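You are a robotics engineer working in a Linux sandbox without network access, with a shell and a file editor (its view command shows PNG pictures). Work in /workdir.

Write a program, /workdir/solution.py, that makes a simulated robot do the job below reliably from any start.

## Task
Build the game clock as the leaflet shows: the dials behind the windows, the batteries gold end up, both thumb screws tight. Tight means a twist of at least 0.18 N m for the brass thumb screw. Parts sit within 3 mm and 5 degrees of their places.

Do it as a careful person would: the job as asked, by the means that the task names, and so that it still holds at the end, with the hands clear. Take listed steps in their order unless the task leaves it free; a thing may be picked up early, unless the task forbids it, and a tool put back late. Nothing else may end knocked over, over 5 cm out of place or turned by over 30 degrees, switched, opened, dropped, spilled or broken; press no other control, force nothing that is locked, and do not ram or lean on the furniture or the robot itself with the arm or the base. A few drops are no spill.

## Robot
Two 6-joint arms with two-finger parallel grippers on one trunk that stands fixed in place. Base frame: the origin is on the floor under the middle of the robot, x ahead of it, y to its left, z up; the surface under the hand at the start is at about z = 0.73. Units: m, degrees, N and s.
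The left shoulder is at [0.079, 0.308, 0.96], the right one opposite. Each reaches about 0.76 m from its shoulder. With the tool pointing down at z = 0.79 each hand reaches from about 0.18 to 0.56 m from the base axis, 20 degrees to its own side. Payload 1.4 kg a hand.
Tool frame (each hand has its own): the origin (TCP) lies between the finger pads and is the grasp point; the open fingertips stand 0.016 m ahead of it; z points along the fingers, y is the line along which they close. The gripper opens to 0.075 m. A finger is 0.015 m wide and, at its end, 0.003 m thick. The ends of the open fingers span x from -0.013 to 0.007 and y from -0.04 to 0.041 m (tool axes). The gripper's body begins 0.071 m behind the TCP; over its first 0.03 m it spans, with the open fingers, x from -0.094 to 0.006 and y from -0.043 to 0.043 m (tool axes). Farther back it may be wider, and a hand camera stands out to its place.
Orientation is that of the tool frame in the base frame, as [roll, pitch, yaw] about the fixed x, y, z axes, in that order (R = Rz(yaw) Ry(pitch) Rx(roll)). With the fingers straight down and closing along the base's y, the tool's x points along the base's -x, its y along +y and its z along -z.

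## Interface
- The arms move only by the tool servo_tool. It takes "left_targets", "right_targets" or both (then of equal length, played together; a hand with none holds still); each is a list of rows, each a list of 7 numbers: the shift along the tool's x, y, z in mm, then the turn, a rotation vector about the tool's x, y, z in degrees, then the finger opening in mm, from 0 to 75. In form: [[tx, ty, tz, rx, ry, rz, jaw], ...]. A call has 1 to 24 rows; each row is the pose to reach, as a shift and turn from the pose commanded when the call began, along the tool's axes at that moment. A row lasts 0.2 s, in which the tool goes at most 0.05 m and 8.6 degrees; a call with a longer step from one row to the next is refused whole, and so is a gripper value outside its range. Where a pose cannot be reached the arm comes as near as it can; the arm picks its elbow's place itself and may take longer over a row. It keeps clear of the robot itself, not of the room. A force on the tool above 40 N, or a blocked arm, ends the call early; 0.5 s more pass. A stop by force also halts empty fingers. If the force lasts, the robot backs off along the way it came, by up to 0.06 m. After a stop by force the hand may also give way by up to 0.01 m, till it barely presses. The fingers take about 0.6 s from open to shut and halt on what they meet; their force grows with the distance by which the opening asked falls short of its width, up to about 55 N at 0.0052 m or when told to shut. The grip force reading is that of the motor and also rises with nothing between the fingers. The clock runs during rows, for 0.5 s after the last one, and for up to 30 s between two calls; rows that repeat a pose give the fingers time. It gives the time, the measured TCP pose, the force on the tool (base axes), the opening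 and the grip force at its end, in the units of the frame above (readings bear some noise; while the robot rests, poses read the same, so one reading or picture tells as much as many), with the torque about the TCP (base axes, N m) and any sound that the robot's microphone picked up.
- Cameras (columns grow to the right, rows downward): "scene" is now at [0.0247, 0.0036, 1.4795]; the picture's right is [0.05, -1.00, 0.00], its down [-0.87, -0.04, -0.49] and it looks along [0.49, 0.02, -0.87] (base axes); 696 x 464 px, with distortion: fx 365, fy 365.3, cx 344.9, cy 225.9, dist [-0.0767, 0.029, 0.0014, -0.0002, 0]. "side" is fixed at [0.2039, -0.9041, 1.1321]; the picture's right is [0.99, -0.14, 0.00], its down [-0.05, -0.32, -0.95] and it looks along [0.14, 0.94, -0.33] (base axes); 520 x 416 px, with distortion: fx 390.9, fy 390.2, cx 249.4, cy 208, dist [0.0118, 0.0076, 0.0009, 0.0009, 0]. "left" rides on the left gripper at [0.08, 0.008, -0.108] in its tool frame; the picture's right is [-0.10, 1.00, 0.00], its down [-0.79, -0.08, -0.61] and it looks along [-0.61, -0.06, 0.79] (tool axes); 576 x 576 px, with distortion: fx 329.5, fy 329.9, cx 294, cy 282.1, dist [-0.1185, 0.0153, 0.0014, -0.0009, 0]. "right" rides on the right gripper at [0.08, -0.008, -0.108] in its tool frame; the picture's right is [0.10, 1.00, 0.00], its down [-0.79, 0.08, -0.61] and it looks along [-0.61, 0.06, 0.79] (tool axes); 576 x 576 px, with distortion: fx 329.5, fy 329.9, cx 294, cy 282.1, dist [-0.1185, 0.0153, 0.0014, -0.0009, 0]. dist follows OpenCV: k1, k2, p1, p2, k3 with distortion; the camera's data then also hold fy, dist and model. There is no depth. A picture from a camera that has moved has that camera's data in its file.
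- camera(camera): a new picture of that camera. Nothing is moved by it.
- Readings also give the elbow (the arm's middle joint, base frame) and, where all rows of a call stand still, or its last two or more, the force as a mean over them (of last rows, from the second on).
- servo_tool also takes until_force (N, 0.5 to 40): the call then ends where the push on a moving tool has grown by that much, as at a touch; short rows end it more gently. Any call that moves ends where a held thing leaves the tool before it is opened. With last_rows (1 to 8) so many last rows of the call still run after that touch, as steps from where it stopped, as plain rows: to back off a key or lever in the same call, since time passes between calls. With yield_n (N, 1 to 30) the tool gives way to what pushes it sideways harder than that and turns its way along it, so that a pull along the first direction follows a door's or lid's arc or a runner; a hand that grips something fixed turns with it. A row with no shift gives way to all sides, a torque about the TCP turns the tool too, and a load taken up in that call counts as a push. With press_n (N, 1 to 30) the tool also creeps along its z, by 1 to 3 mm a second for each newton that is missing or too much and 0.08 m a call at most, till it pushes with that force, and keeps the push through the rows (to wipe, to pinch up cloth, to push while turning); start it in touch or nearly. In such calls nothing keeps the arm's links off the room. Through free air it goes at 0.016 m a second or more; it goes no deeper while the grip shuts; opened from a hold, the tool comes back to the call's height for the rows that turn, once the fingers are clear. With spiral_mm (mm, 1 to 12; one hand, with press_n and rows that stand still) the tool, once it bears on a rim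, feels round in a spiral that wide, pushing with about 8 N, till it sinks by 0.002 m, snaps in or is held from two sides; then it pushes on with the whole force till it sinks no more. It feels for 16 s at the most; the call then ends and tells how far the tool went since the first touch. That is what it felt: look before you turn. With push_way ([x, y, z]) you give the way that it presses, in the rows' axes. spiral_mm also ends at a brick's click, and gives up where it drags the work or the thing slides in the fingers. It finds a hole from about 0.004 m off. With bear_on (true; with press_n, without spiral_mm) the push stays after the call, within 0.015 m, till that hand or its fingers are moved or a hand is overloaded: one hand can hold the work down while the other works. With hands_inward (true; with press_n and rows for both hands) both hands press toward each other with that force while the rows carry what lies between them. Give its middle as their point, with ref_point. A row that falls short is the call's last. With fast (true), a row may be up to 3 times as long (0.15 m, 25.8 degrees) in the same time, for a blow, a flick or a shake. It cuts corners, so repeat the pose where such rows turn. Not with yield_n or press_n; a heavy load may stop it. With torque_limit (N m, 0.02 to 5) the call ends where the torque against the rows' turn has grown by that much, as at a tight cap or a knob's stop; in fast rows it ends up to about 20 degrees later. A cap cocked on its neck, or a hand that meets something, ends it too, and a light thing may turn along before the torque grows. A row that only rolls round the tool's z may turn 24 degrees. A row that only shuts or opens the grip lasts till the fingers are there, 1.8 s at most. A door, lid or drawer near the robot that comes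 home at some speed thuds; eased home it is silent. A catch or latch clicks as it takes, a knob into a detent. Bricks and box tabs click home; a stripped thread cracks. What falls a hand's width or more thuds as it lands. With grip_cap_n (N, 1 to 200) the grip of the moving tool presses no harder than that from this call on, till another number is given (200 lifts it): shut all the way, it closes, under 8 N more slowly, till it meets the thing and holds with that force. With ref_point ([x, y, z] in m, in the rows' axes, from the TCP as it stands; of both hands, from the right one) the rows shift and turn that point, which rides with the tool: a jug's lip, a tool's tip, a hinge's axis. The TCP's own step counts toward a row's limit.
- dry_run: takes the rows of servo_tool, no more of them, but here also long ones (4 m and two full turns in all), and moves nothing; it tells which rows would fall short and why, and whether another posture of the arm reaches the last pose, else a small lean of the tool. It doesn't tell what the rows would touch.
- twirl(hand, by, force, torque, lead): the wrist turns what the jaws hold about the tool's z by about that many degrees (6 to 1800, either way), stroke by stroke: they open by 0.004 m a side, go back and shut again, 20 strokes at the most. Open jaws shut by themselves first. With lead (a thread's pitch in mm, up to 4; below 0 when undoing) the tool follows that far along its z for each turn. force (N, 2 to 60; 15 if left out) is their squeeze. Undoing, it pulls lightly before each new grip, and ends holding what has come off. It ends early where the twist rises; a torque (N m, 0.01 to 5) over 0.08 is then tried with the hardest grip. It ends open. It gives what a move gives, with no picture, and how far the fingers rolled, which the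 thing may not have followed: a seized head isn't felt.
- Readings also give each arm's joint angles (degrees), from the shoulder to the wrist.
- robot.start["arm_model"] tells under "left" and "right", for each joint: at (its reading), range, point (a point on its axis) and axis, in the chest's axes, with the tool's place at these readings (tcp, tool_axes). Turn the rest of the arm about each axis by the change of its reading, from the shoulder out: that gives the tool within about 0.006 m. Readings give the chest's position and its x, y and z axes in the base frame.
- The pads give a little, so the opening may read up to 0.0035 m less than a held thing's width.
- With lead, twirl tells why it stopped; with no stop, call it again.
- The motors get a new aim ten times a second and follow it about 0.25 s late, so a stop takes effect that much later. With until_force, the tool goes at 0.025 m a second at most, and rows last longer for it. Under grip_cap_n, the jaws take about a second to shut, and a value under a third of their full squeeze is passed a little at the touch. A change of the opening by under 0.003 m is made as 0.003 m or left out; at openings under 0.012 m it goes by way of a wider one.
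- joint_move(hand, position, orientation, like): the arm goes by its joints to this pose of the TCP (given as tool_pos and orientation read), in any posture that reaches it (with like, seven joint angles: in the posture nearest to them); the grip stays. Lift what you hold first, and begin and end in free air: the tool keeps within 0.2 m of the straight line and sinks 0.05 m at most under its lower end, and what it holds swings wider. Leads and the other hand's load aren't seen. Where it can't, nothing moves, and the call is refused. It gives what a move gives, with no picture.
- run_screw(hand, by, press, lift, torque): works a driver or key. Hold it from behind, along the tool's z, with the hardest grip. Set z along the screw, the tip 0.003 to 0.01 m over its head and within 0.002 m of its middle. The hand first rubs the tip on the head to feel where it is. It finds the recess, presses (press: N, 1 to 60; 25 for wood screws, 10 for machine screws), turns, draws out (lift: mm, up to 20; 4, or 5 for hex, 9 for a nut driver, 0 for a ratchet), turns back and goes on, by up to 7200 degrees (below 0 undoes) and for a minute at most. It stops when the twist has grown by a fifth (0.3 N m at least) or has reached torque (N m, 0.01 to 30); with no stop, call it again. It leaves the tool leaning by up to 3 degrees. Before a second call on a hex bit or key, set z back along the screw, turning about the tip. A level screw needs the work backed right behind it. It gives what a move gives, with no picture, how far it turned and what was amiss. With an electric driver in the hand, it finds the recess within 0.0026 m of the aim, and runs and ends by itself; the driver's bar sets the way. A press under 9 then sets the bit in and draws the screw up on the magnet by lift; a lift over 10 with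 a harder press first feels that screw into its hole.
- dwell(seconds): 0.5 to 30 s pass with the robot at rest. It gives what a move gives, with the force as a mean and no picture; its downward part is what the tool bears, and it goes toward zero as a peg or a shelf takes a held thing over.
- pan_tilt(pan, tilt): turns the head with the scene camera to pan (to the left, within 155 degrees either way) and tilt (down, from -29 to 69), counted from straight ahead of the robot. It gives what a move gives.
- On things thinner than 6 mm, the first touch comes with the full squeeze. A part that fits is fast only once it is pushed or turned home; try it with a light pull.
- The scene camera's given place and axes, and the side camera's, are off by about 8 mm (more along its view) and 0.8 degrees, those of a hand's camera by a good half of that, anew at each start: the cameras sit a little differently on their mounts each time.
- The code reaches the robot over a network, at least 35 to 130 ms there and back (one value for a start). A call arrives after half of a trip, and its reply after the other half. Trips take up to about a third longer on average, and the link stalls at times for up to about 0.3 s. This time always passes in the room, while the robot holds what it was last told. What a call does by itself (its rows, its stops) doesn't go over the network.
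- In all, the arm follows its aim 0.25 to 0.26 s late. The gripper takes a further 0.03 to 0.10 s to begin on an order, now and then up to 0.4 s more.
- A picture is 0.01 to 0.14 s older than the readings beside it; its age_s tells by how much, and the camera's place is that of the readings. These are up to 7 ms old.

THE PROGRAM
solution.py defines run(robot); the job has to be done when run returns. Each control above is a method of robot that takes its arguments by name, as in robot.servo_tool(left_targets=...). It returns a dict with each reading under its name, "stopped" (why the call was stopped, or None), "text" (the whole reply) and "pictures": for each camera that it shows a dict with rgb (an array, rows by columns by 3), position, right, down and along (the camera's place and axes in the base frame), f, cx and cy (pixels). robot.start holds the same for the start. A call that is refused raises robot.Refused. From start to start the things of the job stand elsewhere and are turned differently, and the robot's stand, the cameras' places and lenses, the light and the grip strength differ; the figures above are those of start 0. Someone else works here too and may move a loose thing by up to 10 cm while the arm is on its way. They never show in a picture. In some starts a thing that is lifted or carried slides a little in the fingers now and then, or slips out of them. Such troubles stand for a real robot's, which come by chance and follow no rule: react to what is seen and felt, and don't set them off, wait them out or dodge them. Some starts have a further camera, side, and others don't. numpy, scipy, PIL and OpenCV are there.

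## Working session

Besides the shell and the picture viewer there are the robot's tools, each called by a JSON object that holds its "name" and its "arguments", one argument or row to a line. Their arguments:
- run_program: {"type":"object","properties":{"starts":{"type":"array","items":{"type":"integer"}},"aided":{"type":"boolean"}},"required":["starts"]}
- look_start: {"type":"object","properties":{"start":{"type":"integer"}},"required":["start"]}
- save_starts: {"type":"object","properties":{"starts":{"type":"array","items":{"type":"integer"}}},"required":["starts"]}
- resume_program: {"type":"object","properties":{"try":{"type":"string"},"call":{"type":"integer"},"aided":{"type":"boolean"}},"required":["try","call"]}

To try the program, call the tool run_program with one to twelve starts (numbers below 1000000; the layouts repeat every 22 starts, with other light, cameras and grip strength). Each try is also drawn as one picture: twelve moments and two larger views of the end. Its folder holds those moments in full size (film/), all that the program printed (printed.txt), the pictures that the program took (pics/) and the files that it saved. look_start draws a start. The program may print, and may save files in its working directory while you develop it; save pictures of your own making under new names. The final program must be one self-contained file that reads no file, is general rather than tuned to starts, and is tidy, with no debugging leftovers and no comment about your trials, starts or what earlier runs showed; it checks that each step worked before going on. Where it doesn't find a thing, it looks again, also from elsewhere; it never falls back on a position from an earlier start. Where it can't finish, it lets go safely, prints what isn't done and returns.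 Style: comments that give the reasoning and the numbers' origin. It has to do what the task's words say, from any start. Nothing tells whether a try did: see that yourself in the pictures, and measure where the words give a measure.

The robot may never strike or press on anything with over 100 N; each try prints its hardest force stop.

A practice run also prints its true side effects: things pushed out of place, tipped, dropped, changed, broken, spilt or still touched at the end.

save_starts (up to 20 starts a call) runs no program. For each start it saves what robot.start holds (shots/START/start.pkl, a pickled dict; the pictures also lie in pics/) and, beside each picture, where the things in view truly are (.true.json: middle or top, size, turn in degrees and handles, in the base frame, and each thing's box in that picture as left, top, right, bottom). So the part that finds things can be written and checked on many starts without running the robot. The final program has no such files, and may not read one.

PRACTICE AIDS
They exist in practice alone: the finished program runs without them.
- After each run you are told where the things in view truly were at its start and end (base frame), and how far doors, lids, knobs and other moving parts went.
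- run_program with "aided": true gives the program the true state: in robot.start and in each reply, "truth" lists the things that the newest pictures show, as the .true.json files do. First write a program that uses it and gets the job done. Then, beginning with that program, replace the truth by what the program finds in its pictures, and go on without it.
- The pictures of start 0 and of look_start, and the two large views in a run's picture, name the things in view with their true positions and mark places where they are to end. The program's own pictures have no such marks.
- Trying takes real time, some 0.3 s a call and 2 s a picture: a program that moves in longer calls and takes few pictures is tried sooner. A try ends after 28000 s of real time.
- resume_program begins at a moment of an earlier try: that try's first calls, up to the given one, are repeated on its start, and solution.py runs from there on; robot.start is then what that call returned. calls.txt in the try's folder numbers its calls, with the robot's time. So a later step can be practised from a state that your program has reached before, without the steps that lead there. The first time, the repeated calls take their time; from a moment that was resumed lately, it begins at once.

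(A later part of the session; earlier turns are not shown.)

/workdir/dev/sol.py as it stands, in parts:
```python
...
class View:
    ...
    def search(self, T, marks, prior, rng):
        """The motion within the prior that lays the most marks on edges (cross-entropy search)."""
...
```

View /workdir/v/a.png

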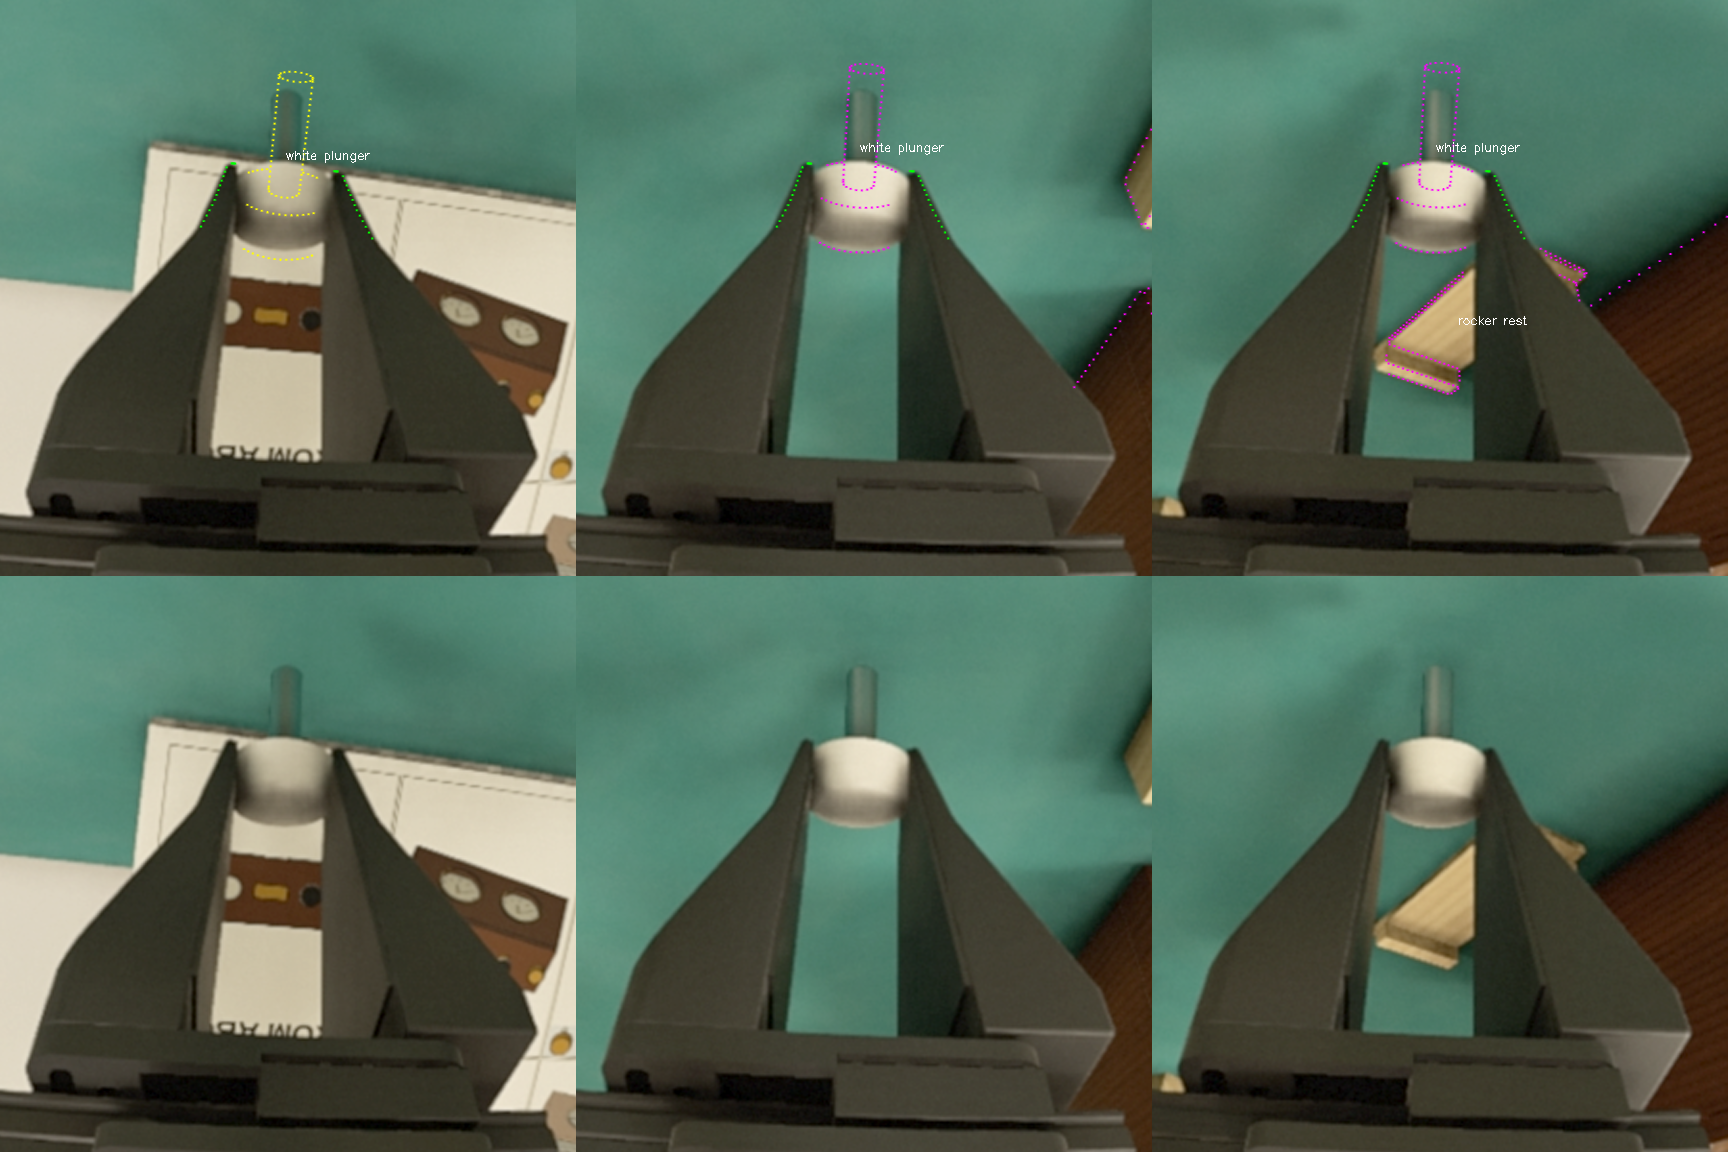

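```bash
cd /workdir; grep -n -A32 "def stem" src/40_vision.py; grep -n -B1 -A14 "def plunger\|def screw\|def level_stem\|def end_for_end" src/3*.py src/40_vision.py | cut -c1-160 | head -90; grep -n "STEMMED" src/*.py | cut -c1-170
```

```text
288:    def stem(self, shape, T):
289-        """How plainly a stem shows at pose T (0 to 1): as a strip that differs from both its
290-        sides, be it bright or dark. It may lie 3 mm off."""
291-        radius, _, half = shape.half[-1]
292-        line = apply(T, np.outer(np.linspace(0.25, 1.5, 6) * half, Z))
293-        aside = unit(np.cross(line[0], T[:3, 2]))
294-        offsets = np.add.outer(np.array([0, -1, 1]) * (radius + 2.5 * MM), np.linspace(-3, 3, 5) * MM)
295-        pixels = self.lens.project(line + offsets[..., None, None] * aside)
296-        looks = lookup(self.features, pixels)
297-        contrast = norm(looks[1:] - looks[0]).min(0) * (lookup(self.labels, pixels[0]) != UNSEEN)
298-        # The head reaches 13 mm from its middle, and has bright and dark strips of its own.
299-        beyond = norm(np.cross(unit(line), apply(T, shape.centre[0]))) > 14 * MM
300-        return np.clip(contrast * beyond / 15 - 0.5, 0, 1).mean(1).max()
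301-
302-    def guess(self, kind, rest, colour, blob, labels, camera, rng):
303-        """The places and turns on the table at which a kind, lying so, best explains a blob:
304-        (score, pose) of the best, and of the best that is turned clearly otherwise."""
305-        shape, sign = SHAPES[kind], COLOURS.index(colour)
306-        key = apply(rest, shape.skin[shape.tint == sign].mean(0))
307-        way = camera[:3, :3] @ self.lens.rays(blob.mean(0))[0]
308-        spot = camera[:3, 3] + way * (TABLE + key[2] - camera[2, 3]) / min(way[2], -0.05)
309-        size = np.r_[[0.25 * shape.skin[shape.tint == sign].std(0).max() + MM] * 2, 0.2]
310-        # Each eighth of a turn has its own search, so that no direction is lost early.
311-        sectors = 1 if kind in ROUND and abs(rest[2, 2]) > 0.99 else 8
312-        best = np.c_[np.tile(spot[:2], (sectors, 1)), np.arange(sectors) * np.pi / 4]
313-        for shrink in (1.8, 1.2, 0.7, 0.4, 0.2):
314-            tries = best[:, None] + rng.normal(0, size * shrink, (len(best), 14, 3)) * (np.arange(14) > 0)[:, None]
315-            poses = pose(about(Z, tries[..., 2]), tries * (1, 1, 0) + TABLE * Z) @ shifted(rest, -key * (1, 1, 0))
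316-            score = self.match(shape, inv(camera) @ poses, labels)
317-            pick = np.arange(len(best)), score.argmax(1)
318-            best, poses, score = tries[pick], poses[pick], score[pick]
319-            if shrink == 1.2:
320-                best = best[np.argsort(-score)[:4]]
src/35_parts.py-8-
src/35_parts.py:9:def plunger(colour):
src/35_parts.py-10-    """The head's rims are rounded, so its outline shows a little smaller than it is."""
src/35_parts.py-11-    return [rod(colour, 11.8, (27, 38.5)), rod("stem", 3.6, (0, 27))]
src/35_parts.py-12-
src/35_parts.py-13-
src/35_parts.py-14-def windows():
src/35_parts.py-15-    return both(lambda s: [rod("bezel", 30.5, (-37, -36), (s * 43, 48.2), 1),
src/35_parts.py-16-                           disc("steel", 27.6, -37, (s * 43, 48.2), 1)])
src/35_parts.py-17-
src/35_parts.py-18-
src/35_parts.py-19-def fittings(level):
src/35_parts.py-20-    """Handle, bushes and screw holes on the top's face, which lies at this level. The brass
src/35_parts.py-21-    shows its colour only from above; its sides mirror the wood."""
src/35_parts.py-22-    return [box("steel", (-16.5, 16.5), (-6.5, 6.5), (level, level + 16.4)),
src/35_parts.py-23-            box("brass", (-16.5, 16.5), (-6.5, 6.5), (level + 16.4, level + 16.6))] + both(
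--
src/35_parts.py-93-
src/35_parts.py:94:def end_for_end(shape, T):
src/35_parts.py-95-    """The pose of a screw or plunger with its head in the same place, and its stem the other way."""
src/35_parts.py-96-    head = apply(T, shape.centre[0])
src/35_parts.py-97-    return pose(p=head) @ HALF_TURN @ pose(p=-head) @ T
src/35_parts.py-98-
src/35_parts.py-99-
src/35_parts.py:100:def level_stem(shape, T):
src/35_parts.py-101-    return shape in STEMMED and abs(T[2, 2]) < 0.5
src/35_parts.py-102-
src/35_parts.py-103-
src/35_parts.py-104-def resting(kind, lie):
src/35_parts.py-105-    """The pose of a part that lies so on z = 0, with its middle over the origin."""
src/35_parts.py-106-    shape, R = SHAPES[kind], about(Y, lie[1] * DEG) @ about(X, lie[0] * DEG)
src/35_parts.py-107-    lowest = (shape.body @ R[2]).min() if any(lie) else 0
src/35_parts.py-108-    return pose(R, -(R @ shape.middle) * (1, 1, 0) - lowest * Z)
src/35_parts.py-109-
src/35_parts.py-110-
src/35_parts.py-111-RESTING = {kind: [resting(kind, lie) for lie in LIES.get(kind, [(0, 0)])] for kind in SHAPES}
src/35_parts.py-112-
src/35_parts.py-113-# The least and the most that a blob of such a colour covers (square mm).
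src/35_parts.py-114-SIZES = {"wood": (3000, 90000), "pine": (1200, 50000), "red": (40, 900), "orange": (300, 4000),
src/35_parts.py:58:STEMMED = [SHAPES[kind] for kind in ROUND[1:]]  # their first piece is the head, the last the stem
src/35_parts.py:101:    return shape in STEMMED and abs(T[2, 2]) < 0.5
src/50_world.py:267:        local, stemmed = thing.local, thing.shape in STEMMED
src/85_job.py:255:        world.astray = {thing.kind} if thing.shape in STEMMED else set()
src/85_job.py:265:            if good > against or against == 2 or not against and (n > (thing.shape in STEMMED) or thing.hidden):
```

```bash
cd /workdir; grep -H "hold .*\[" runs/0[345]*/log.txt | python -c "
import sys,re
for l in sys.stdin:
    m=re.search(r'\[(.*)\]',l)
    v=[float(x) for x in m.group(1).split(',')]
    if max(abs(x) for x in v[3:])>11: print(l.strip()[:150])
"
```

```text
runs/031_start0/log.txt:  hold True False case True [7.6, -0.1, -1.2, 0.0, -13.9, -0.0]
runs/033_start6/log.txt:  hold True False case True [5.2, -0.2, 3.7, -0.0, -12.0, -0.0]
runs/044_start191/log.txt:  hold True False case True [-37.7, 0.5, 8.2, 0.4, 30.1, -0.2]
runs/044_start191/log.txt:  hold True False case True [-25.9, 0.8, -9.7, 0.2, 13.8, -0.1]
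runs/053_start206/log.txt:  hold True False case True [-2.8, -0.2, -0.2, -0.4, 11.4, 0.0]
runs/053_start207/log.txt:  hold False False case False [-23.8, -0.0, 13.3, 0.0, 54.0, 0.0]
runs/053_start210/log.txt:  hold False False case True [25.1, -0.0, 8.9, -0.0, -54.0, -0.0]
runs/053_start210/log.txt:  hold True False case True [-10.3, -0.4, 4.7, -0.6, 11.6, -0.0]
runs/053_start210/log.txt:  hold False False case True [-17.1, -0.2, 14.3, -0.1, 54.0, 0.6]
```

```bash
cd /workdir; grep -n "==\|Trouble" runs/053_start210/log.txt | sed -n 1,60p | cut -c1-140 | tail -22; n=$(grep -n "25.1, -0.0, 8.9" runs/053_start210/log.txt | cut -d: -f1); sed -n "$((n-22)),$((n+62))p" runs/053_start210/log.txt | cut -c1-130
```

```text
103:== the rocker (part 4) | call 197 look 52 t 365 cpu 58
108:Trouble: the rocker lies otherwise than it seemed.
109:== the rocker (part 4) | call 206 look 54 t 380 cpu 59
127:== the battery (part 5) | call 232 look 63 t 416 cpu 65
142:== the battery (part 6) | call 256 look 71 t 455 cpu 71
156:== the top (part 7) | call 279 look 79 t 490 cpu 75
172:== the black plunger (part 8) | call 311 look 88 t 538 cpu 80
187:== the white plunger (part 9) | call 338 look 96 t 578 cpu 83
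203:== the screw (part 10) | call 362 look 104 t 611 cpu 85
217:== the screw (part 11) | call 387 look 112 t 647 cpu 87
220:Trouble: the screw lies otherwise than it seemed.
221:== the screw (part 11) | call 394 look 113 t 663 cpu 89
246:Trouble: the screw does not go in.
247:== the screw (part 11) | call 437 look 123 t 737 cpu 92
252:== the screw (part 11) | call 448 look 125 t 759 cpu 93
264:== the screw (part 11) | call 472 look 131 t 795 cpu 96
285:Trouble: the screw does not go in.
286:== the screw (part 11) | call 510 look 142 t 858 cpu 99
291:== the screw (part 11) | call 521 look 144 t 880 cpu 101
306:== tightening screw 1 | call 548 look 153 t 919 cpu 104
328:== tightening screw 2 | call 642 look 171 t 1154 cpu 109
365:== end | call 809 look 203 t 866 cpu 117
screw left cost 5.3 0 tilt 28/70 skew 0 t 652.9
  anchor [-0.0, 1.7, 2.3, -0.3, -0.1, 0.0]
  look 0 True False [0.6, -0.3, 0.1, 0.1, 0.8, 0.3]
  look 1 True False [0.6, -0.3, 0.2, 0.0, 0.5, 0.1]
  look 2 True False [0.6, -0.3, 0.2, -0.1, 0.5, -0.2]
  miss [0.3, -1.0, -0.4, -0.1, -0.1, 0.2]
  width 22.4 of 23.6, 53 N
  hold True False case False [-4.6, -0.3, -1.0, -0.1, 7.3, 0.1]
  hold True False case True [-0.2, 0.0, 0.2, 0.1, 0.5, -0.0]
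  hold True False case True [-0.1, 0.0, -0.1, 0.0, 0.2, 0.0]
  peck 0 mouth 8.9 drop 0.0 [-1.5, -0.8, 7.3, 0.3, 1.0, 0.0]
  peck 1 mouth 8.9 drop 0.0 [-0.6, -0.5, 7.0, 0.7, 1.0, 0.0]
  hold True False case True [-0.4, -0.0, -0.3, -0.0, 0.1, 0.0]
  peck 2 mouth 8.9 drop 0.0 [-1.5, 0.5, 6.8, 0.8, 1.2, 0.0]
  peck 3 mouth 8.9 drop 0.0 [0.6, -0.2, 7.0, 0.7, 1.1, 0.0]
  peck 4 mouth 8.9 drop 0.0 [-1.4, 0.9, 6.9, 0.8, 1.5, 0.0]
  peck 5 mouth 8.9 drop 0.0 [1.7, -0.7, 6.6, 0.5, 0.9, 0.0]
  hold False False case True [0.0, 0.0, 0.0, 0.0, 0.0, -0.0]
  peck 6 mouth 8.9 drop 0.0 [-2.6, 2.6, 6.1, 1.2, 1.3, 0.0]
  peck 7 mouth 8.9 drop 0.0 [0.2, -1.6, 5.4, 0.9, 1.0, 0.0]
  peck 8 mouth 8.9 drop 0.0 [0.4, 0.8, 4.5, 0.9, 1.4, 0.0]
  peck 9 mouth 8.9 drop 0.0 [-0.0, 0.9, 0.7, 0.5, 0.7, 0.0]
  hold False False case True [25.1, -0.0, 8.9, -0.0, -54.0, -0.0]
  depth [25.4, 1.1, 9.0, 0.8, -53.3, 0.0]
Trouble: the screw does not go in.
== the screw (part 11) | call 437 look 123 t 737 cpu 92
screw left cost 8.0 None tilt 20/20 skew 0 t 730.2
  hold True False case False [-0.2, 0.1, 3.7, 0.3, 5.3, -0.0]
  down [0.9, -2.4, -0.3, 0.4, 0.3, 0.1]
  put True [-4.3, -5.0, -1.1, 5.8, -7.9, -103.5]
== the screw (part 11) | call 448 look 125 t 759 cpu 93
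screw left cost 5.3 None tilt 8/24 skew 0 t 758.9
  look 0 True False [-0.4, -0.0, -1.9, -0.0, 0.5, -0.4]
  look 1 True False [-0.2, -0.2, -5.5, -0.0, 0.9, -0.9]
  look 2 True False [0.1, -0.1, -7.0, 0.0, 0.8, -1.2]
  miss [2.3, -1.1, 0.7, 0.3, 0.3, -0.2]
  miss [-1.2, -0.2, 0.3, 0.2, -0.0, -0.1]
  width 22.1 of 23.6, 53 N
  hold True False case False [-1.5, 0.3, -0.6, 0.6, 3.7, -0.0]
  hold True False case False [-0.6, -0.2, -0.2, -0.3, 0.5, 0.0]
  down [-0.4, 1.8, 1.5, -0.3, 0.0, 0.0]
  put True [-0.1, 1.7, 0.2, 1.7, 0.1, 0.8]
== the screw (part 11) | call 472 look 131 t 795 cpu 96
screw left cost 0.5 22 tilt 36/30 skew 0 t 795.2
  look 0 True False [0.2, 0.1, 0.1, 0.3, -0.0, -0.1]
  look 1 True False [0.3, 0.2, 0.2, 0.4, -0.1, -0.2]
  look 2 True False [0.2, -0.0, 0.1, 0.3, -0.2, -0.2]
  miss [-0.1, 0.6, -0.3, -0.1, -0.2, 0.0]
  width 22.1 of 23.6, 53 N
  hold True False case False [0.8, -0.0, -1.1, -0.0, -1.6, 0.0]
  hold False False case True [-0.0, 0.0, 0.0, 0.0, -0.0, -0.0]
  hold False False case True [-0.0, 0.0, 0.0, 0.0, -0.0, -0.0]
  peck 0 mouth 8.9 drop 0.0 [1.6, 0.2, 7.9, 0.1, -0.6, 0.0]
  peck 1 mouth 8.9 drop 0.0 [1.7, -2.2, 7.3, -0.6, -0.7, 0.0]
  hold False False case True [0.0, 0.0, -0.0, 0.0, -0.0, 0.0]
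  peck 2 mouth 8.9 drop 0.0 [2.1, -3.4, 7.0, -1.1, -1.1, 0.0]
  peck 3 mouth 8.9 drop 0.0 [1.4, -1.3, 4.3, -1.0, -1.0, 0.0]
  hold True False case True [-10.3, -0.4, 4.7, -0.6, 11.6, -0.0]
  peck 4 mouth 8.9 drop 0.0 [0.2, -0.5, 6.0, -0.6, -1.3, 0.0]
  hold False False case True [-0.0, -0.0, 0.0, 0.0, -0.0, -0.0]
  peck 5 mouth 8.9 drop 0.0 [0.7, -0.8, 0.7, -0.5, -0.9, 0.0]
  hold False False case True [-17.1, -0.2, 14.3, -0.1, 54.0, 0.6]
  depth [-15.1, 7.5, 14.5, 26.3, 46.0, 0.0]
Trouble: the screw does not go in.
== the screw (part 11) | call 510 look 142 t 858 cpu 99
screw left cost 4.9 None tilt 11/24 skew 0 t 850.9
  hold True False case False [5.1, -0.3, -2.3, -0.6, 5.5, 0.0]
  down [0.1, 1.0, -0.9, -0.2, -0.4, 0.2]
  put True [-0.2, 2.8, -0.4, -3.0, 0.0, 1.3]
== the screw (part 11) | call 521 look 144 t 880 cpu 101
screw left cost 0.9 13 tilt 26/40 skew 0 t 880.1
  look 0 True False [0.0, 0.5, 0.0, 0.2, -0.0, -0.2]
  look 1 True False [0.0, 0.7, 0.0, 0.6, -0.1, -0.5]
  look 2 True False [0.0, 0.7, -0.0, 0.8, -0.1, -0.7]
  miss [-0.2, 0.3, -0.6, -0.2, -0.1, 0.1]
  width 22.1 of 23.6, 53 N
  hold True False case False [0.9, -0.2, -0.4, -0.3, -1.5, 0.0]
  hold False False case True [-0.0, 0.0, 0.0, 0.0, -0.0, 0.0]
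  hold True False case True [-1.2, 0.0, 0.5, 0.1, 1.2, 0.0]
  peck 0 mouth 8.9 drop 0.0 [1.0, 0.7, -0.2, 0.1, -0.1, 0.0]
  hold False False case True [0.0, -0.0, -0.0, -0.0, -0.0, -0.0]
  depth [0.8, 0.4, -0.3, 0.0, -0.1, 0.0]
  seated False False 2 [0.0, -0.0, 0.0, -0.0, -0.0, 0.0]
  seated True False 3 [0.3, -0.1, -0.6, 0.0, 0.2, 0.0]
== tightening screw 1 | call 548 look 153 t 919 cpu 104
```

```bash
cd /workdir/dev; python vw.py 053_start210 119:150,150,300 122:150,150,300 123:150,150,300 138:150,150,300 141:150,150,300 142:150,150,300 2>&1 | grep "look\|screw old" | cut -c1-150; cp ../v/a.png ../v/b.png; python vw.py 053_start210 119:150,150,300 122:150,150,300 123:150,150,300 138:150,150,300 141:150,150,300 142:150,150,300 raw q >/dev/null; python -c "
import cv2,numpy as np
a,b=cv2.imread('/workdir/v/b.png'),cv2.imread('/workdir/v/a.png')
cv2.imwrite('/workdir/v/a.png',np.vstack([a[:380],b[:380],a[576:956],b[576:956]]))"
```

```text
203 looks
look 119
     screw old sc 0.90 sup 0.90 ag 0.96 sp 0.00 sh 0.86 st 0.0/0.0 [-0.42 -0.   -0.31 -0.    0.09  0.  ]
     screw old sc 0.62 sup 0.62 ag 0.66 sp 0.00 sh 0.90 st 0.0/0.0 [-0.15 -0.05 -0.13  0.03  0.28  0.02]
     screw old sc 0.62 sup 0.62 ag 0.66 sp 0.00 sh 0.90 st 0.0/0.0 [-0.15 -0.   -0.14  0.02  0.28 -0.  ]
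look 122
     screw old sc 0.77 sup 0.77 ag 0.75 sp 0.00 sh 0.60 st 0.0/0.0 [-4.13  0.23  3.87 -0.02  1.93 -0.01]
     screw old sc 0.93 sup 0.93 ag 0.88 sp 0.00 sh 0.96 st 0.0/0.0 [-0.21 -0.09  0.1  -0.11 -0.11  0.04]
     screw old sc 1.00 sup 1.00 ag 0.77 sp 0.00 sh 0.60 st 0.0/0.0 [-3.82  0.05  3.64 -0.    0.72 -0.  ]
look 123
     screw old sc 0.87 sup 0.80 ag 0.50 sp 0.00 sh 0.85 st 0.8/0.0 [-0.33  0.11  3.64  0.25  5.34 -0.01]
look 138
     screw old sc 0.30 sup 0.30 ag 0.66 sp 0.00 sh 0.79 st 0.0/0.0 [ 0.37 -0.02  0.09  0.06 -0.58 -0.  ]
     screw old sc 0.30 sup 0.30 ag 0.66 sp 0.00 sh 0.79 st 0.0/0.0 [ 0.39 -0.02  0.09  0.07 -0.54 -0.  ]
     screw old sc 0.61 sup 0.61 ag 0.79 sp 0.00 sh 0.80 st 0.0/0.0 [-9.66 -0.38  4.38 -0.36 10.28 -0.  ]
     screw old sc 0.67 sup 0.67 ag 0.86 sp 0.01 sh 0.81 st 0.0/0.0 [-6.75 -0.26  4.51 -0.4   4.55  0.01]
     screw old sc 0.09 sup 0.09 ag 0.57 sp 0.04 sh 0.79 st 0.0/0.0 [-11.78  -0.15   1.21  -0.14  20.15  -0.01]
     screw old sc 0.61 sup 0.61 ag 0.88 sp 0.00 sh 0.83 st 0.0/0.0 [ 1.52 -0.37  2.43 -0.29 -3.52  0.04]
     screw old sc -0.20 sup 0.30 ag 0.05 sp 0.01 sh 0.80 st 0.0/0.0 [ 3.83 -0.06  3.46 -0.04 -0.42 -0.01]
     screw old sc 0.41 sup 0.41 ag 0.70 sp 0.00 sh 0.84 st 0.0/0.0 [ 2.96 -0.1  -0.08 -0.13 -6.5   0.  ]
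     screw old sc 0.18 sup 0.25 ag 0.48 sp 0.00 sh 0.85 st 0.0/0.0 [-3.57  0.   -0.26  0.03 -1.09  0.  ]
     screw old sc 0.37 sup 0.37 ag 0.60 sp 0.00 sh 0.83 st 0.0/0.0 [  9.93  -0.05   0.73  -0.06 -20.13  -0.02]
     screw old sc -0.36 sup 0.23 ag 0.16 sp 0.02 sh 0.82 st 0.0/0.5 [ 3.37 -0.02 -0.31 -0.    0.78 -0.  ]
look 141
     screw old sc 0.86 sup 0.86 ag 0.87 sp 0.00 sh 0.96 st 0.0/0.0 [ 0.01 -0.22  0.05 -0.15 -0.01  0.05]
look 142
     screw old sc 0.81 sup 0.71 ag 0.70 sp 0.00 sh 0.83 st 0.7/0.0 [ 5.14 -0.33 -2.25 -0.65  5.51  0.01]
```

View /workdir/v/a.png

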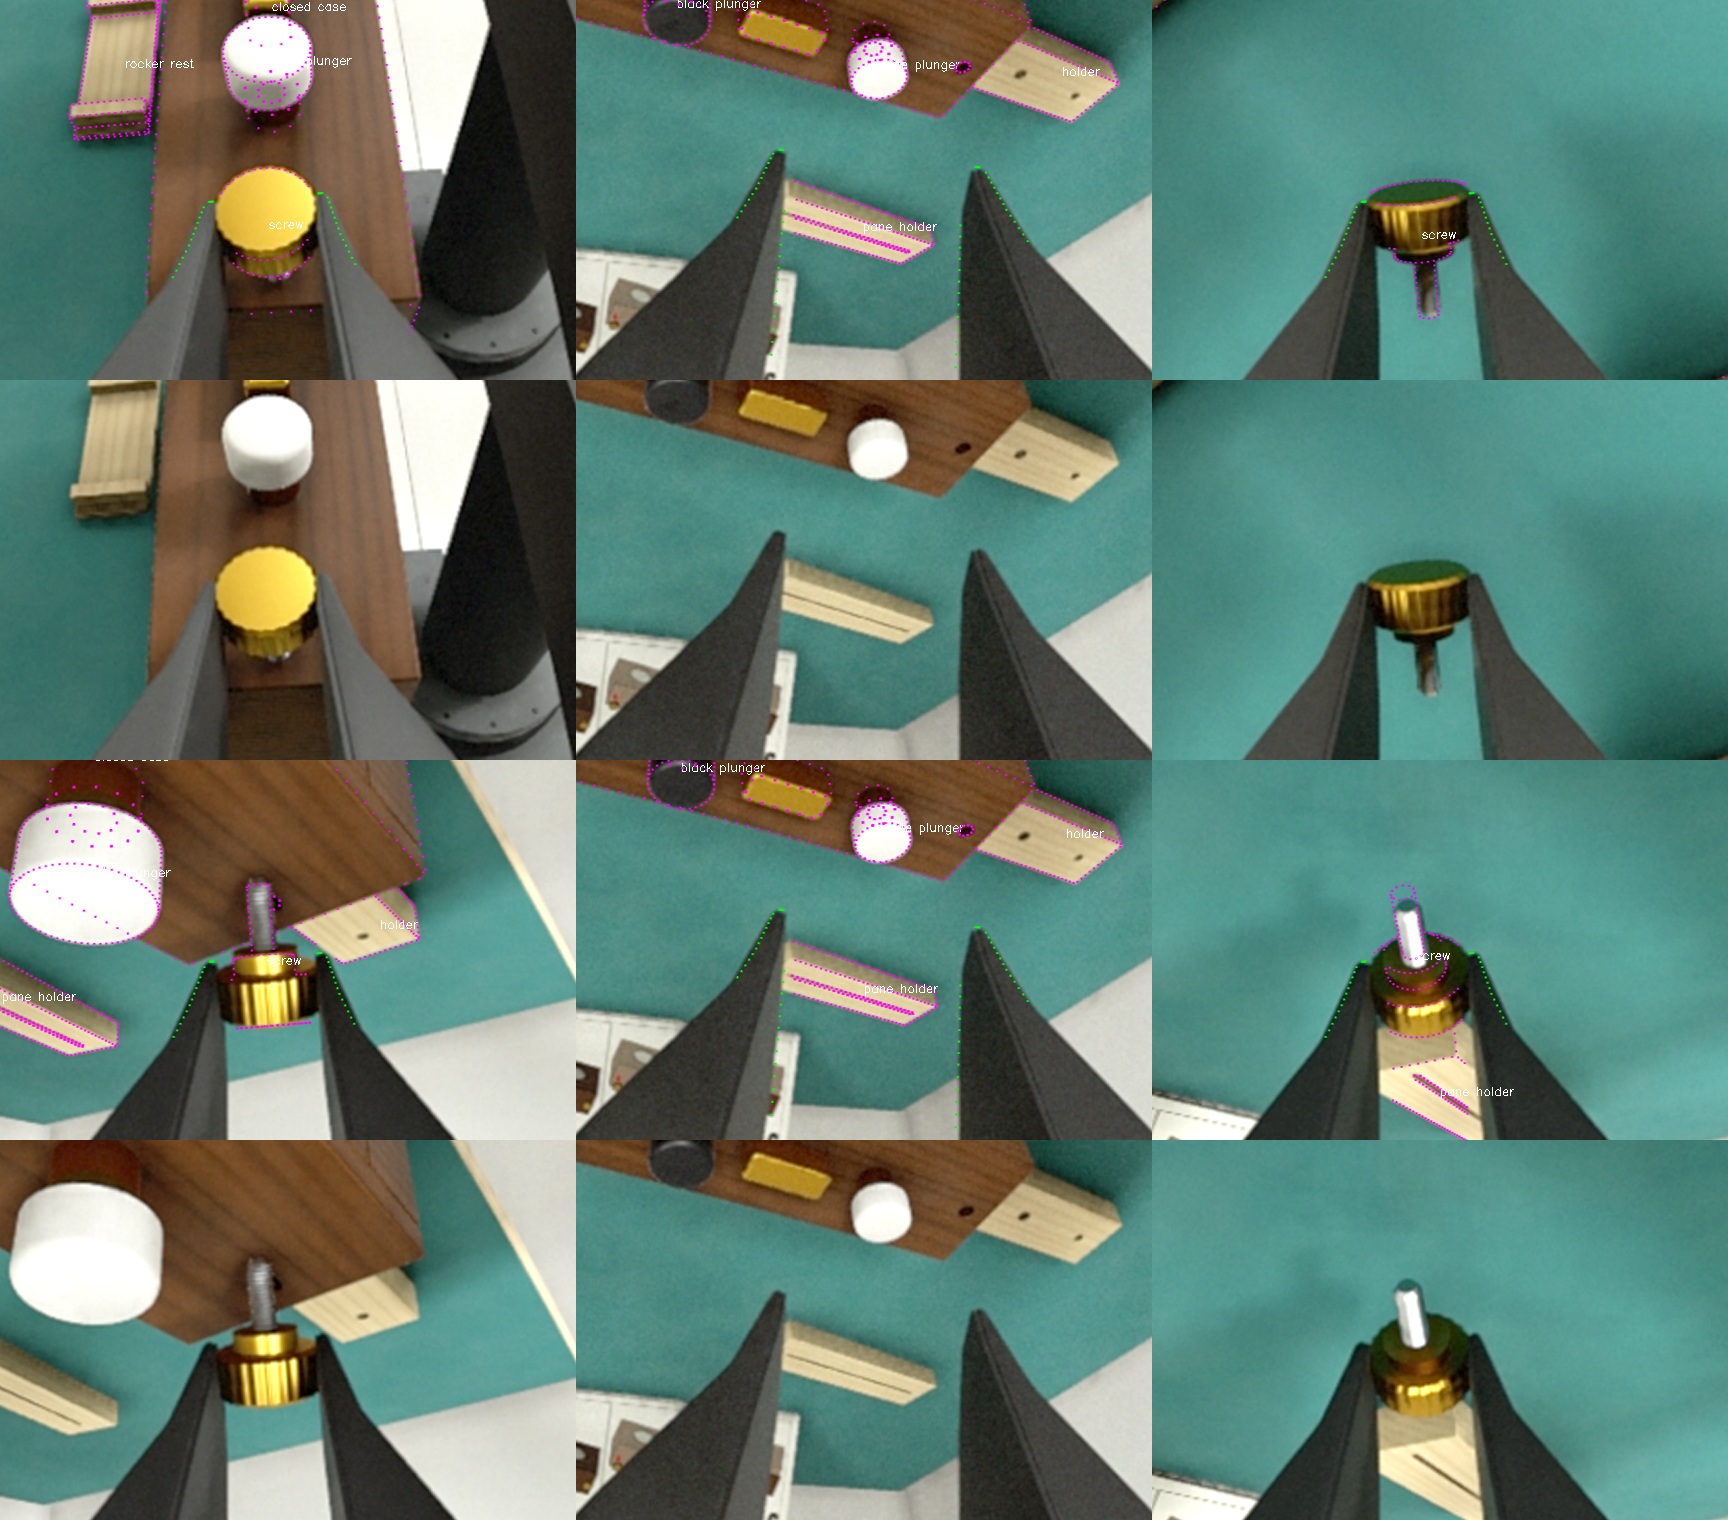

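```bash
cd /workdir; n=$(grep -n "== the black plunger" runs/053_start217/log.txt | head -1| cut -d: -f1); sed -n "$n,$((n+125))p" runs/053_start217/log.txt | cut -c1-120
```

```text
== the black plunger (part 8) | call 488 look 122 t 924 cpu 109
black plunger left cost 1.5 2 tilt 55/55 skew 0 t 716.4
  look 0 True False [-0.0, 0.0, 0.0, 0.0, -0.0, -0.0]
  anchor [2.7, 0.2, 0.6, -0.1, 0.1, 0.1]
  look 1 True False [0.0, 0.0, 0.1, 0.0, -0.1, -0.0]
  look 2 True False [0.1, 0.0, 0.1, 0.0, -0.1, -0.0]
  miss [-6.1, -0.4, 0.0, 0.3, -0.8, -0.6]
  miss [2.8, 0.6, 0.3, -0.1, -0.1, 0.1]
  miss [-2.4, -1.4, -0.8, 0.2, -0.2, -0.2]
  miss [-0.7, 0.1, -1.5, 0.4, -0.1, -0.2]
  width 21.7 of 23.8, 52 N
  hold True False case False [-10.2, 0.7, -0.3, 0.9, 2.7, 0.0]
  hold True False case True [-0.2, 0.0, -0.0, 0.0, -0.1, 0.0]
  hold True False case True [-0.4, 0.0, -0.0, 0.0, 0.1, -0.0]
  peck 0 mouth 18.7 drop 0.0 [0.4, 0.5, 10.2, 0.1, -0.2, 0.0]
  peck 1 mouth 18.7 drop 0.0 [5.1, 1.9, 9.0, 0.7, -1.6, 0.0]
  peck 2 mouth 18.7 drop 0.0 [3.4, 0.3, 9.5, 0.5, -1.3, 0.0]
  hold True False case True [-0.1, -0.0, 0.0, 0.0, -0.0, 0.0]
  peck 3 mouth 18.7 drop 0.0 [4.3, -0.3, 9.3, 0.5, -1.7, 0.0]
  peck 4 mouth 18.7 drop 0.0 [1.3, 1.8, 8.8, 0.6, -1.8, 0.0]
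  peck 5 mouth 18.7 drop 0.0 [0.8, -0.1, 9.6, 0.6, -1.7, 0.0]
  peck 6 mouth 18.7 drop 0.0 [1.2, 1.1, 9.5, 0.7, -2.0, 0.0]
  hold True False case True [-0.0, -0.0, -0.0, -0.0, -0.0, 0.0]
  peck 7 mouth 18.7 drop 0.0 [0.5, -0.3, 9.4, 0.5, -1.8, 0.0]
  peck 8 mouth 18.7 drop 0.0 [0.2, -2.1, 9.7, 0.2, -1.5, 0.0]
  peck 9 mouth 18.7 drop 0.0 [-1.7, 0.9, 9.4, 0.4, -1.0, 0.0]
  peck 10 mouth 18.7 drop 0.0 [0.5, 2.1, 9.3, 0.6, -2.0, 0.0]
  hold True False case True [-0.0, -0.0, -0.0, -0.0, -0.1, 0.0]
  peck 11 mouth 18.7 drop 0.0 [-0.3, -2.2, 9.3, 0.4, -1.4, 0.0]
  peck 12 mouth 18.7 drop 0.0 [0.1, 0.1, 9.3, 0.2, -1.6, 0.0]
  peck 13 mouth 18.7 drop 0.0 [0.8, -0.1, 9.3, 0.6, -2.2, 0.0]
  peck 14 mouth 18.7 drop 0.0 [-0.4, -0.3, 9.5, 0.3, -1.1, 0.0]
  hold True False case True [-0.0, -0.0, -0.0, -0.0, 0.0, 0.0]
  peck 15 mouth 18.7 drop 0.0 [1.7, 2.4, 9.4, 0.7, -2.2, 0.0]
  peck 16 mouth 18.7 drop 0.0 [0.4, 0.8, 9.5, 0.8, -2.1, 0.0]
  peck 17 mouth 18.7 drop 0.0 [-1.4, -0.2, 9.5, 0.3, -1.2, 0.0]
  peck 18 mouth 18.7 drop 0.0 [0.3, 0.2, 9.5, 0.7, -2.2, 0.0]
  hold True False case True [-0.0, -0.0, 0.0, -0.0, -0.1, 0.0]
  peck 19 mouth 18.7 drop 0.0 [-0.5, -2.5, 9.3, 0.4, -1.3, 0.0]
  peck 20 mouth 18.7 drop 0.0 [-1.4, 0.8, 9.3, 0.4, -1.2, 0.0]
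  peck 21 mouth 18.7 drop 0.0 [0.1, -1.7, 9.4, 0.5, -1.7, 0.0]
  peck 22 mouth 18.7 drop 0.0 [0.8, 0.8, 9.3, 0.4, -1.0, 0.0]
  hold True False case True [-0.1, -0.0, -0.0, -0.0, -0.0, 0.0]
  peck 23 mouth 18.7 drop 0.0 [-0.1, 1.4, 9.6, 0.5, -1.7, 0.0]
  peck 24 mouth 18.7 drop 0.0 [0.2, -3.2, 9.6, 0.3, -1.5, 0.0]
  peck 25 mouth 18.7 drop 0.0 [0.4, 0.8, 9.5, 0.2, -1.1, 0.0]
  peck 26 mouth 18.7 drop 0.0 [0.6, 0.1, 9.7, 0.6, -2.3, 0.0]
  hold True False case True [-0.3, -0.0, -0.2, -0.0, 0.2, -0.0]
  peck 27 mouth 18.7 drop 0.0 [0.2, 0.1, 9.1, 0.6, -1.2, 0.0]
  peck 28 mouth 18.7 drop 0.0 [-1.1, 2.3, 9.0, 0.5, -1.5, 0.0]
  peck 29 mouth 18.7 drop 0.0 [2.5, -0.2, 8.7, 1.0, -2.8, 0.0]
  peck 30 mouth 18.7 drop 0.0 [0.1, 0.5, 9.0, 0.4, -1.2, 0.0]
  hold True False case True [-0.1, -0.0, 0.0, -0.0, 0.0, -0.0]
  peck 31 mouth 18.7 drop 0.0 [-0.3, -0.6, 9.2, 0.4, -2.3, 0.0]
  peck 32 mouth 18.7 drop 0.0 [-1.0, -2.2, 9.5, 0.4, -1.2, 0.0]
  peck 33 mouth 18.7 drop 0.0 [-0.2, 2.2, 8.9, 0.5, -1.1, 0.0]
  peck 34 mouth 18.7 drop 0.0 [-2.4, 0.1, 9.1, 0.9, -1.8, 0.0]
  hold True False case True [-0.5, -0.0, -0.2, -0.0, 0.2, -0.0]
  peck 35 mouth 18.7 drop 0.0 [2.2, -1.3, 9.0, 0.4, -1.4, 0.0]
  peck 36 mouth 18.7 drop 0.0 [1.4, 1.6, 9.1, 0.6, -1.9, 0.0]
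  peck 37 mouth 18.7 drop 0.0 [1.8, -2.7, 8.9, 0.7, -2.0, 0.0]
  peck 38 mouth 18.7 drop 0.0 [2.0, 1.8, 8.7, 0.4, -1.5, 0.0]
  hold True False case True [-0.2, -0.0, 0.0, -0.0, -0.0, 0.0]
  peck 39 mouth 18.7 drop 0.0 [0.7, 0.8, 8.9, 0.8, -2.8, 0.0]
Trouble: the black plunger does not go in.
== the black plunger (part 8) | call 575 look 139 t 1084 cpu 116
black plunger left cost 1.8 3 tilt 16/60 skew 0 t 1076.7
  hold True False case True [-0.4, -0.0, -0.2, -0.0, 0.1, -0.0]
  hold True False case True [-0.4, -0.0, -0.0, -0.0, 0.0, -0.0]
  peck 0 mouth 18.7 drop 0.0 [-0.9, 0.5, 9.7, -0.0, -0.1, 0.0]
  peck 1 mouth 18.7 drop 0.0 [4.2, 2.0, 8.4, 0.5, -1.6, 0.0]
  peck 2 mouth 18.7 drop 0.0 [4.9, 1.7, 8.7, 0.7, -1.9, 0.0]
  hold True False case True [-0.2, -0.0, 0.0, -0.0, -0.0, -0.0]
  peck 3 mouth 18.7 drop 0.0 [4.3, 1.3, 8.6, 0.6, -1.8, 0.0]
  peck 4 mouth 18.7 drop 0.0 [3.2, 0.1, 8.4, 0.6, -1.9, 0.0]
  peck 5 mouth 18.7 drop 0.0 [1.2, 0.2, 8.4, 0.7, -1.8, 0.0]
  peck 6 mouth 18.7 drop 0.0 [-1.0, -1.9, 9.0, 0.3, -1.0, 0.0]
  hold True False case True [-0.2, -0.0, -0.0, -0.1, -0.1, 0.0]
  peck 7 mouth 18.7 drop 0.0 [-1.3, 0.1, 8.8, 0.3, -1.1, 0.0]
  peck 8 mouth 18.7 drop 0.0 [0.7, -1.5, 8.8, 0.5, -1.8, 0.0]
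  peck 9 mouth 18.7 drop 0.0 [-0.9, 0.8, 8.4, 0.2, -0.9, 0.0]
  peck 10 mouth 18.7 drop 0.0 [1.7, 0.9, 8.4, 0.7, -2.1, 0.0]
  hold True False case True [-0.1, -0.0, 0.0, -0.1, -0.0, 0.0]
  peck 11 mouth 18.7 drop 0.0 [-0.0, -2.5, 8.7, 0.2, -1.4, 0.0]
  peck 12 mouth 18.7 drop 0.0 [0.1, 0.4, 8.8, 0.1, -1.2, 0.0]
  peck 13 mouth 18.7 drop 0.0 [0.9, -0.1, 9.1, 0.8, -1.9, 0.0]
  peck 14 mouth 18.7 drop 0.0 [0.1, -0.0, 8.9, 0.5, -1.3, 0.0]
  hold True False case True [0.0, -0.0, 0.0, -0.0, -0.1, 0.0]
  peck 15 mouth 18.7 drop 0.0 [-0.2, 2.7, 8.8, 0.5, -1.7, 0.0]
  peck 16 mouth 18.7 drop 0.0 [0.1, -0.7, 8.7, 0.7, -1.8, 0.0]
  peck 17 mouth 18.7 drop 0.0 [3.7, 0.3, 8.7, 0.2, -1.8, 0.0]
  peck 18 mouth 18.7 drop 0.0 [-0.3, -0.0, 8.6, 0.7, -2.2, 0.0]
  hold True False case True [0.1, -0.0, 0.0, -0.0, -0.1, 0.0]
  peck 19 mouth 18.7 drop 0.0 [-3.1, -2.3, 8.8, 0.3, -1.1, 0.0]
  peck 20 mouth 18.7 drop 0.0 [-3.5, 2.2, 8.7, 0.1, -0.9, 0.0]
  peck 21 mouth 18.7 drop 0.0 [-2.5, -1.2, 9.3, 0.7, -1.5, 0.0]
  peck 22 mouth 18.7 drop 0.0 [1.8, 1.3, 8.9, 0.3, -1.3, 0.0]
  hold True False case True [0.2, -0.0, 0.1, -0.0, 0.0, 0.0]
  peck 23 mouth 18.7 drop 0.0 [0.9, 0.9, 8.8, 0.7, -2.3, 0.0]
  peck 24 mouth 18.7 drop 0.0 [1.0, -3.5, 9.2, 0.6, -1.9, 0.0]
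  peck 25 mouth 18.7 drop 0.0 [3.4, 1.8, 8.8, 0.2, -1.5, 0.0]
  peck 26 mouth 18.7 drop 0.0 [-3.4, -0.4, 8.9, 0.6, -2.1, 0.0]
  hold True False case True [0.5, -0.0, 0.1, -0.0, -0.2, 0.0]
  peck 27 mouth 18.7 drop 0.0 [-2.8, -0.5, 9.2, 0.3, -0.9, 0.0]
  peck 28 mouth 18.7 drop 0.0 [-1.1, 2.2, 8.9, 0.2, -1.6, 0.0]
  peck 29 mouth 18.7 drop 0.0 [-0.6, -0.5, 9.0, 1.2, -1.9, 0.0]
  peck 30 mouth 18.7 drop 0.0 [2.6, 1.1, 9.4, 0.2, -1.2, 0.0]
  hold True False case True [0.3, -0.0, 0.0, -0.0, 0.0, 0.0]
  peck 31 mouth 18.7 drop 0.0 [0.4, 1.0, 8.9, 0.9, -2.4, 0.0]
  peck 32 mouth 18.7 drop 0.0 [-1.7, -2.7, 9.1, 0.3, -1.4, 0.0]
  peck 33 mouth 18.7 drop 0.0 [0.7, 3.6, 9.2, 0.2, -1.2, 0.0]
  peck 34 mouth 18.7 drop 0.0 [-3.4, -0.4, 9.2, 1.0, -1.9, 0.0]
  hold True False case True [0.6, -0.1, 0.1, -0.1, -0.2, 0.0]
  peck 35 mouth 18.7 drop 0.0 [3.0, -0.5, 9.4, 0.4, -1.4, 0.0]
  peck 36 mouth 18.7 drop 0.0 [2.2, 2.2, 8.9, 0.9, -2.1, 0.0]
  peck 37 mouth 18.7 drop 0.0 [2.0, -3.5, 9.2, 0.9, -2.2, 0.0]
  peck 38 mouth 18.7 drop 0.0 [1.9, 0.7, 9.5, 0.3, -1.2, 0.0]
  hold True False case True [0.3, -0.0, -0.0, -0.0, 0.0, 0.0]
  peck 39 mouth 18.7 drop 0.0 [0.1, -1.3, 9.2, 0.4, -2.5, 0.0]
Trouble: the black plunger does not go in.
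== putting down the black plunger | call 645 look 152 t 1218 cpu 122
black plunger left cost 4.0 None tilt 11/55 skew 0 t 1211.0
  hold True False case False [-0.3, 0.0, -0.4, -0.0, -0.2, -0.0]
  down [-1.0, 0.4, 1.2, -0.1, -0.4, -0.2]
  put False [0.0, 0.0, 0.0, 0.0, 0.0, 0.0]
== the black plunger (part 8) | call 657 look 154 t 1245 cpu 125
```

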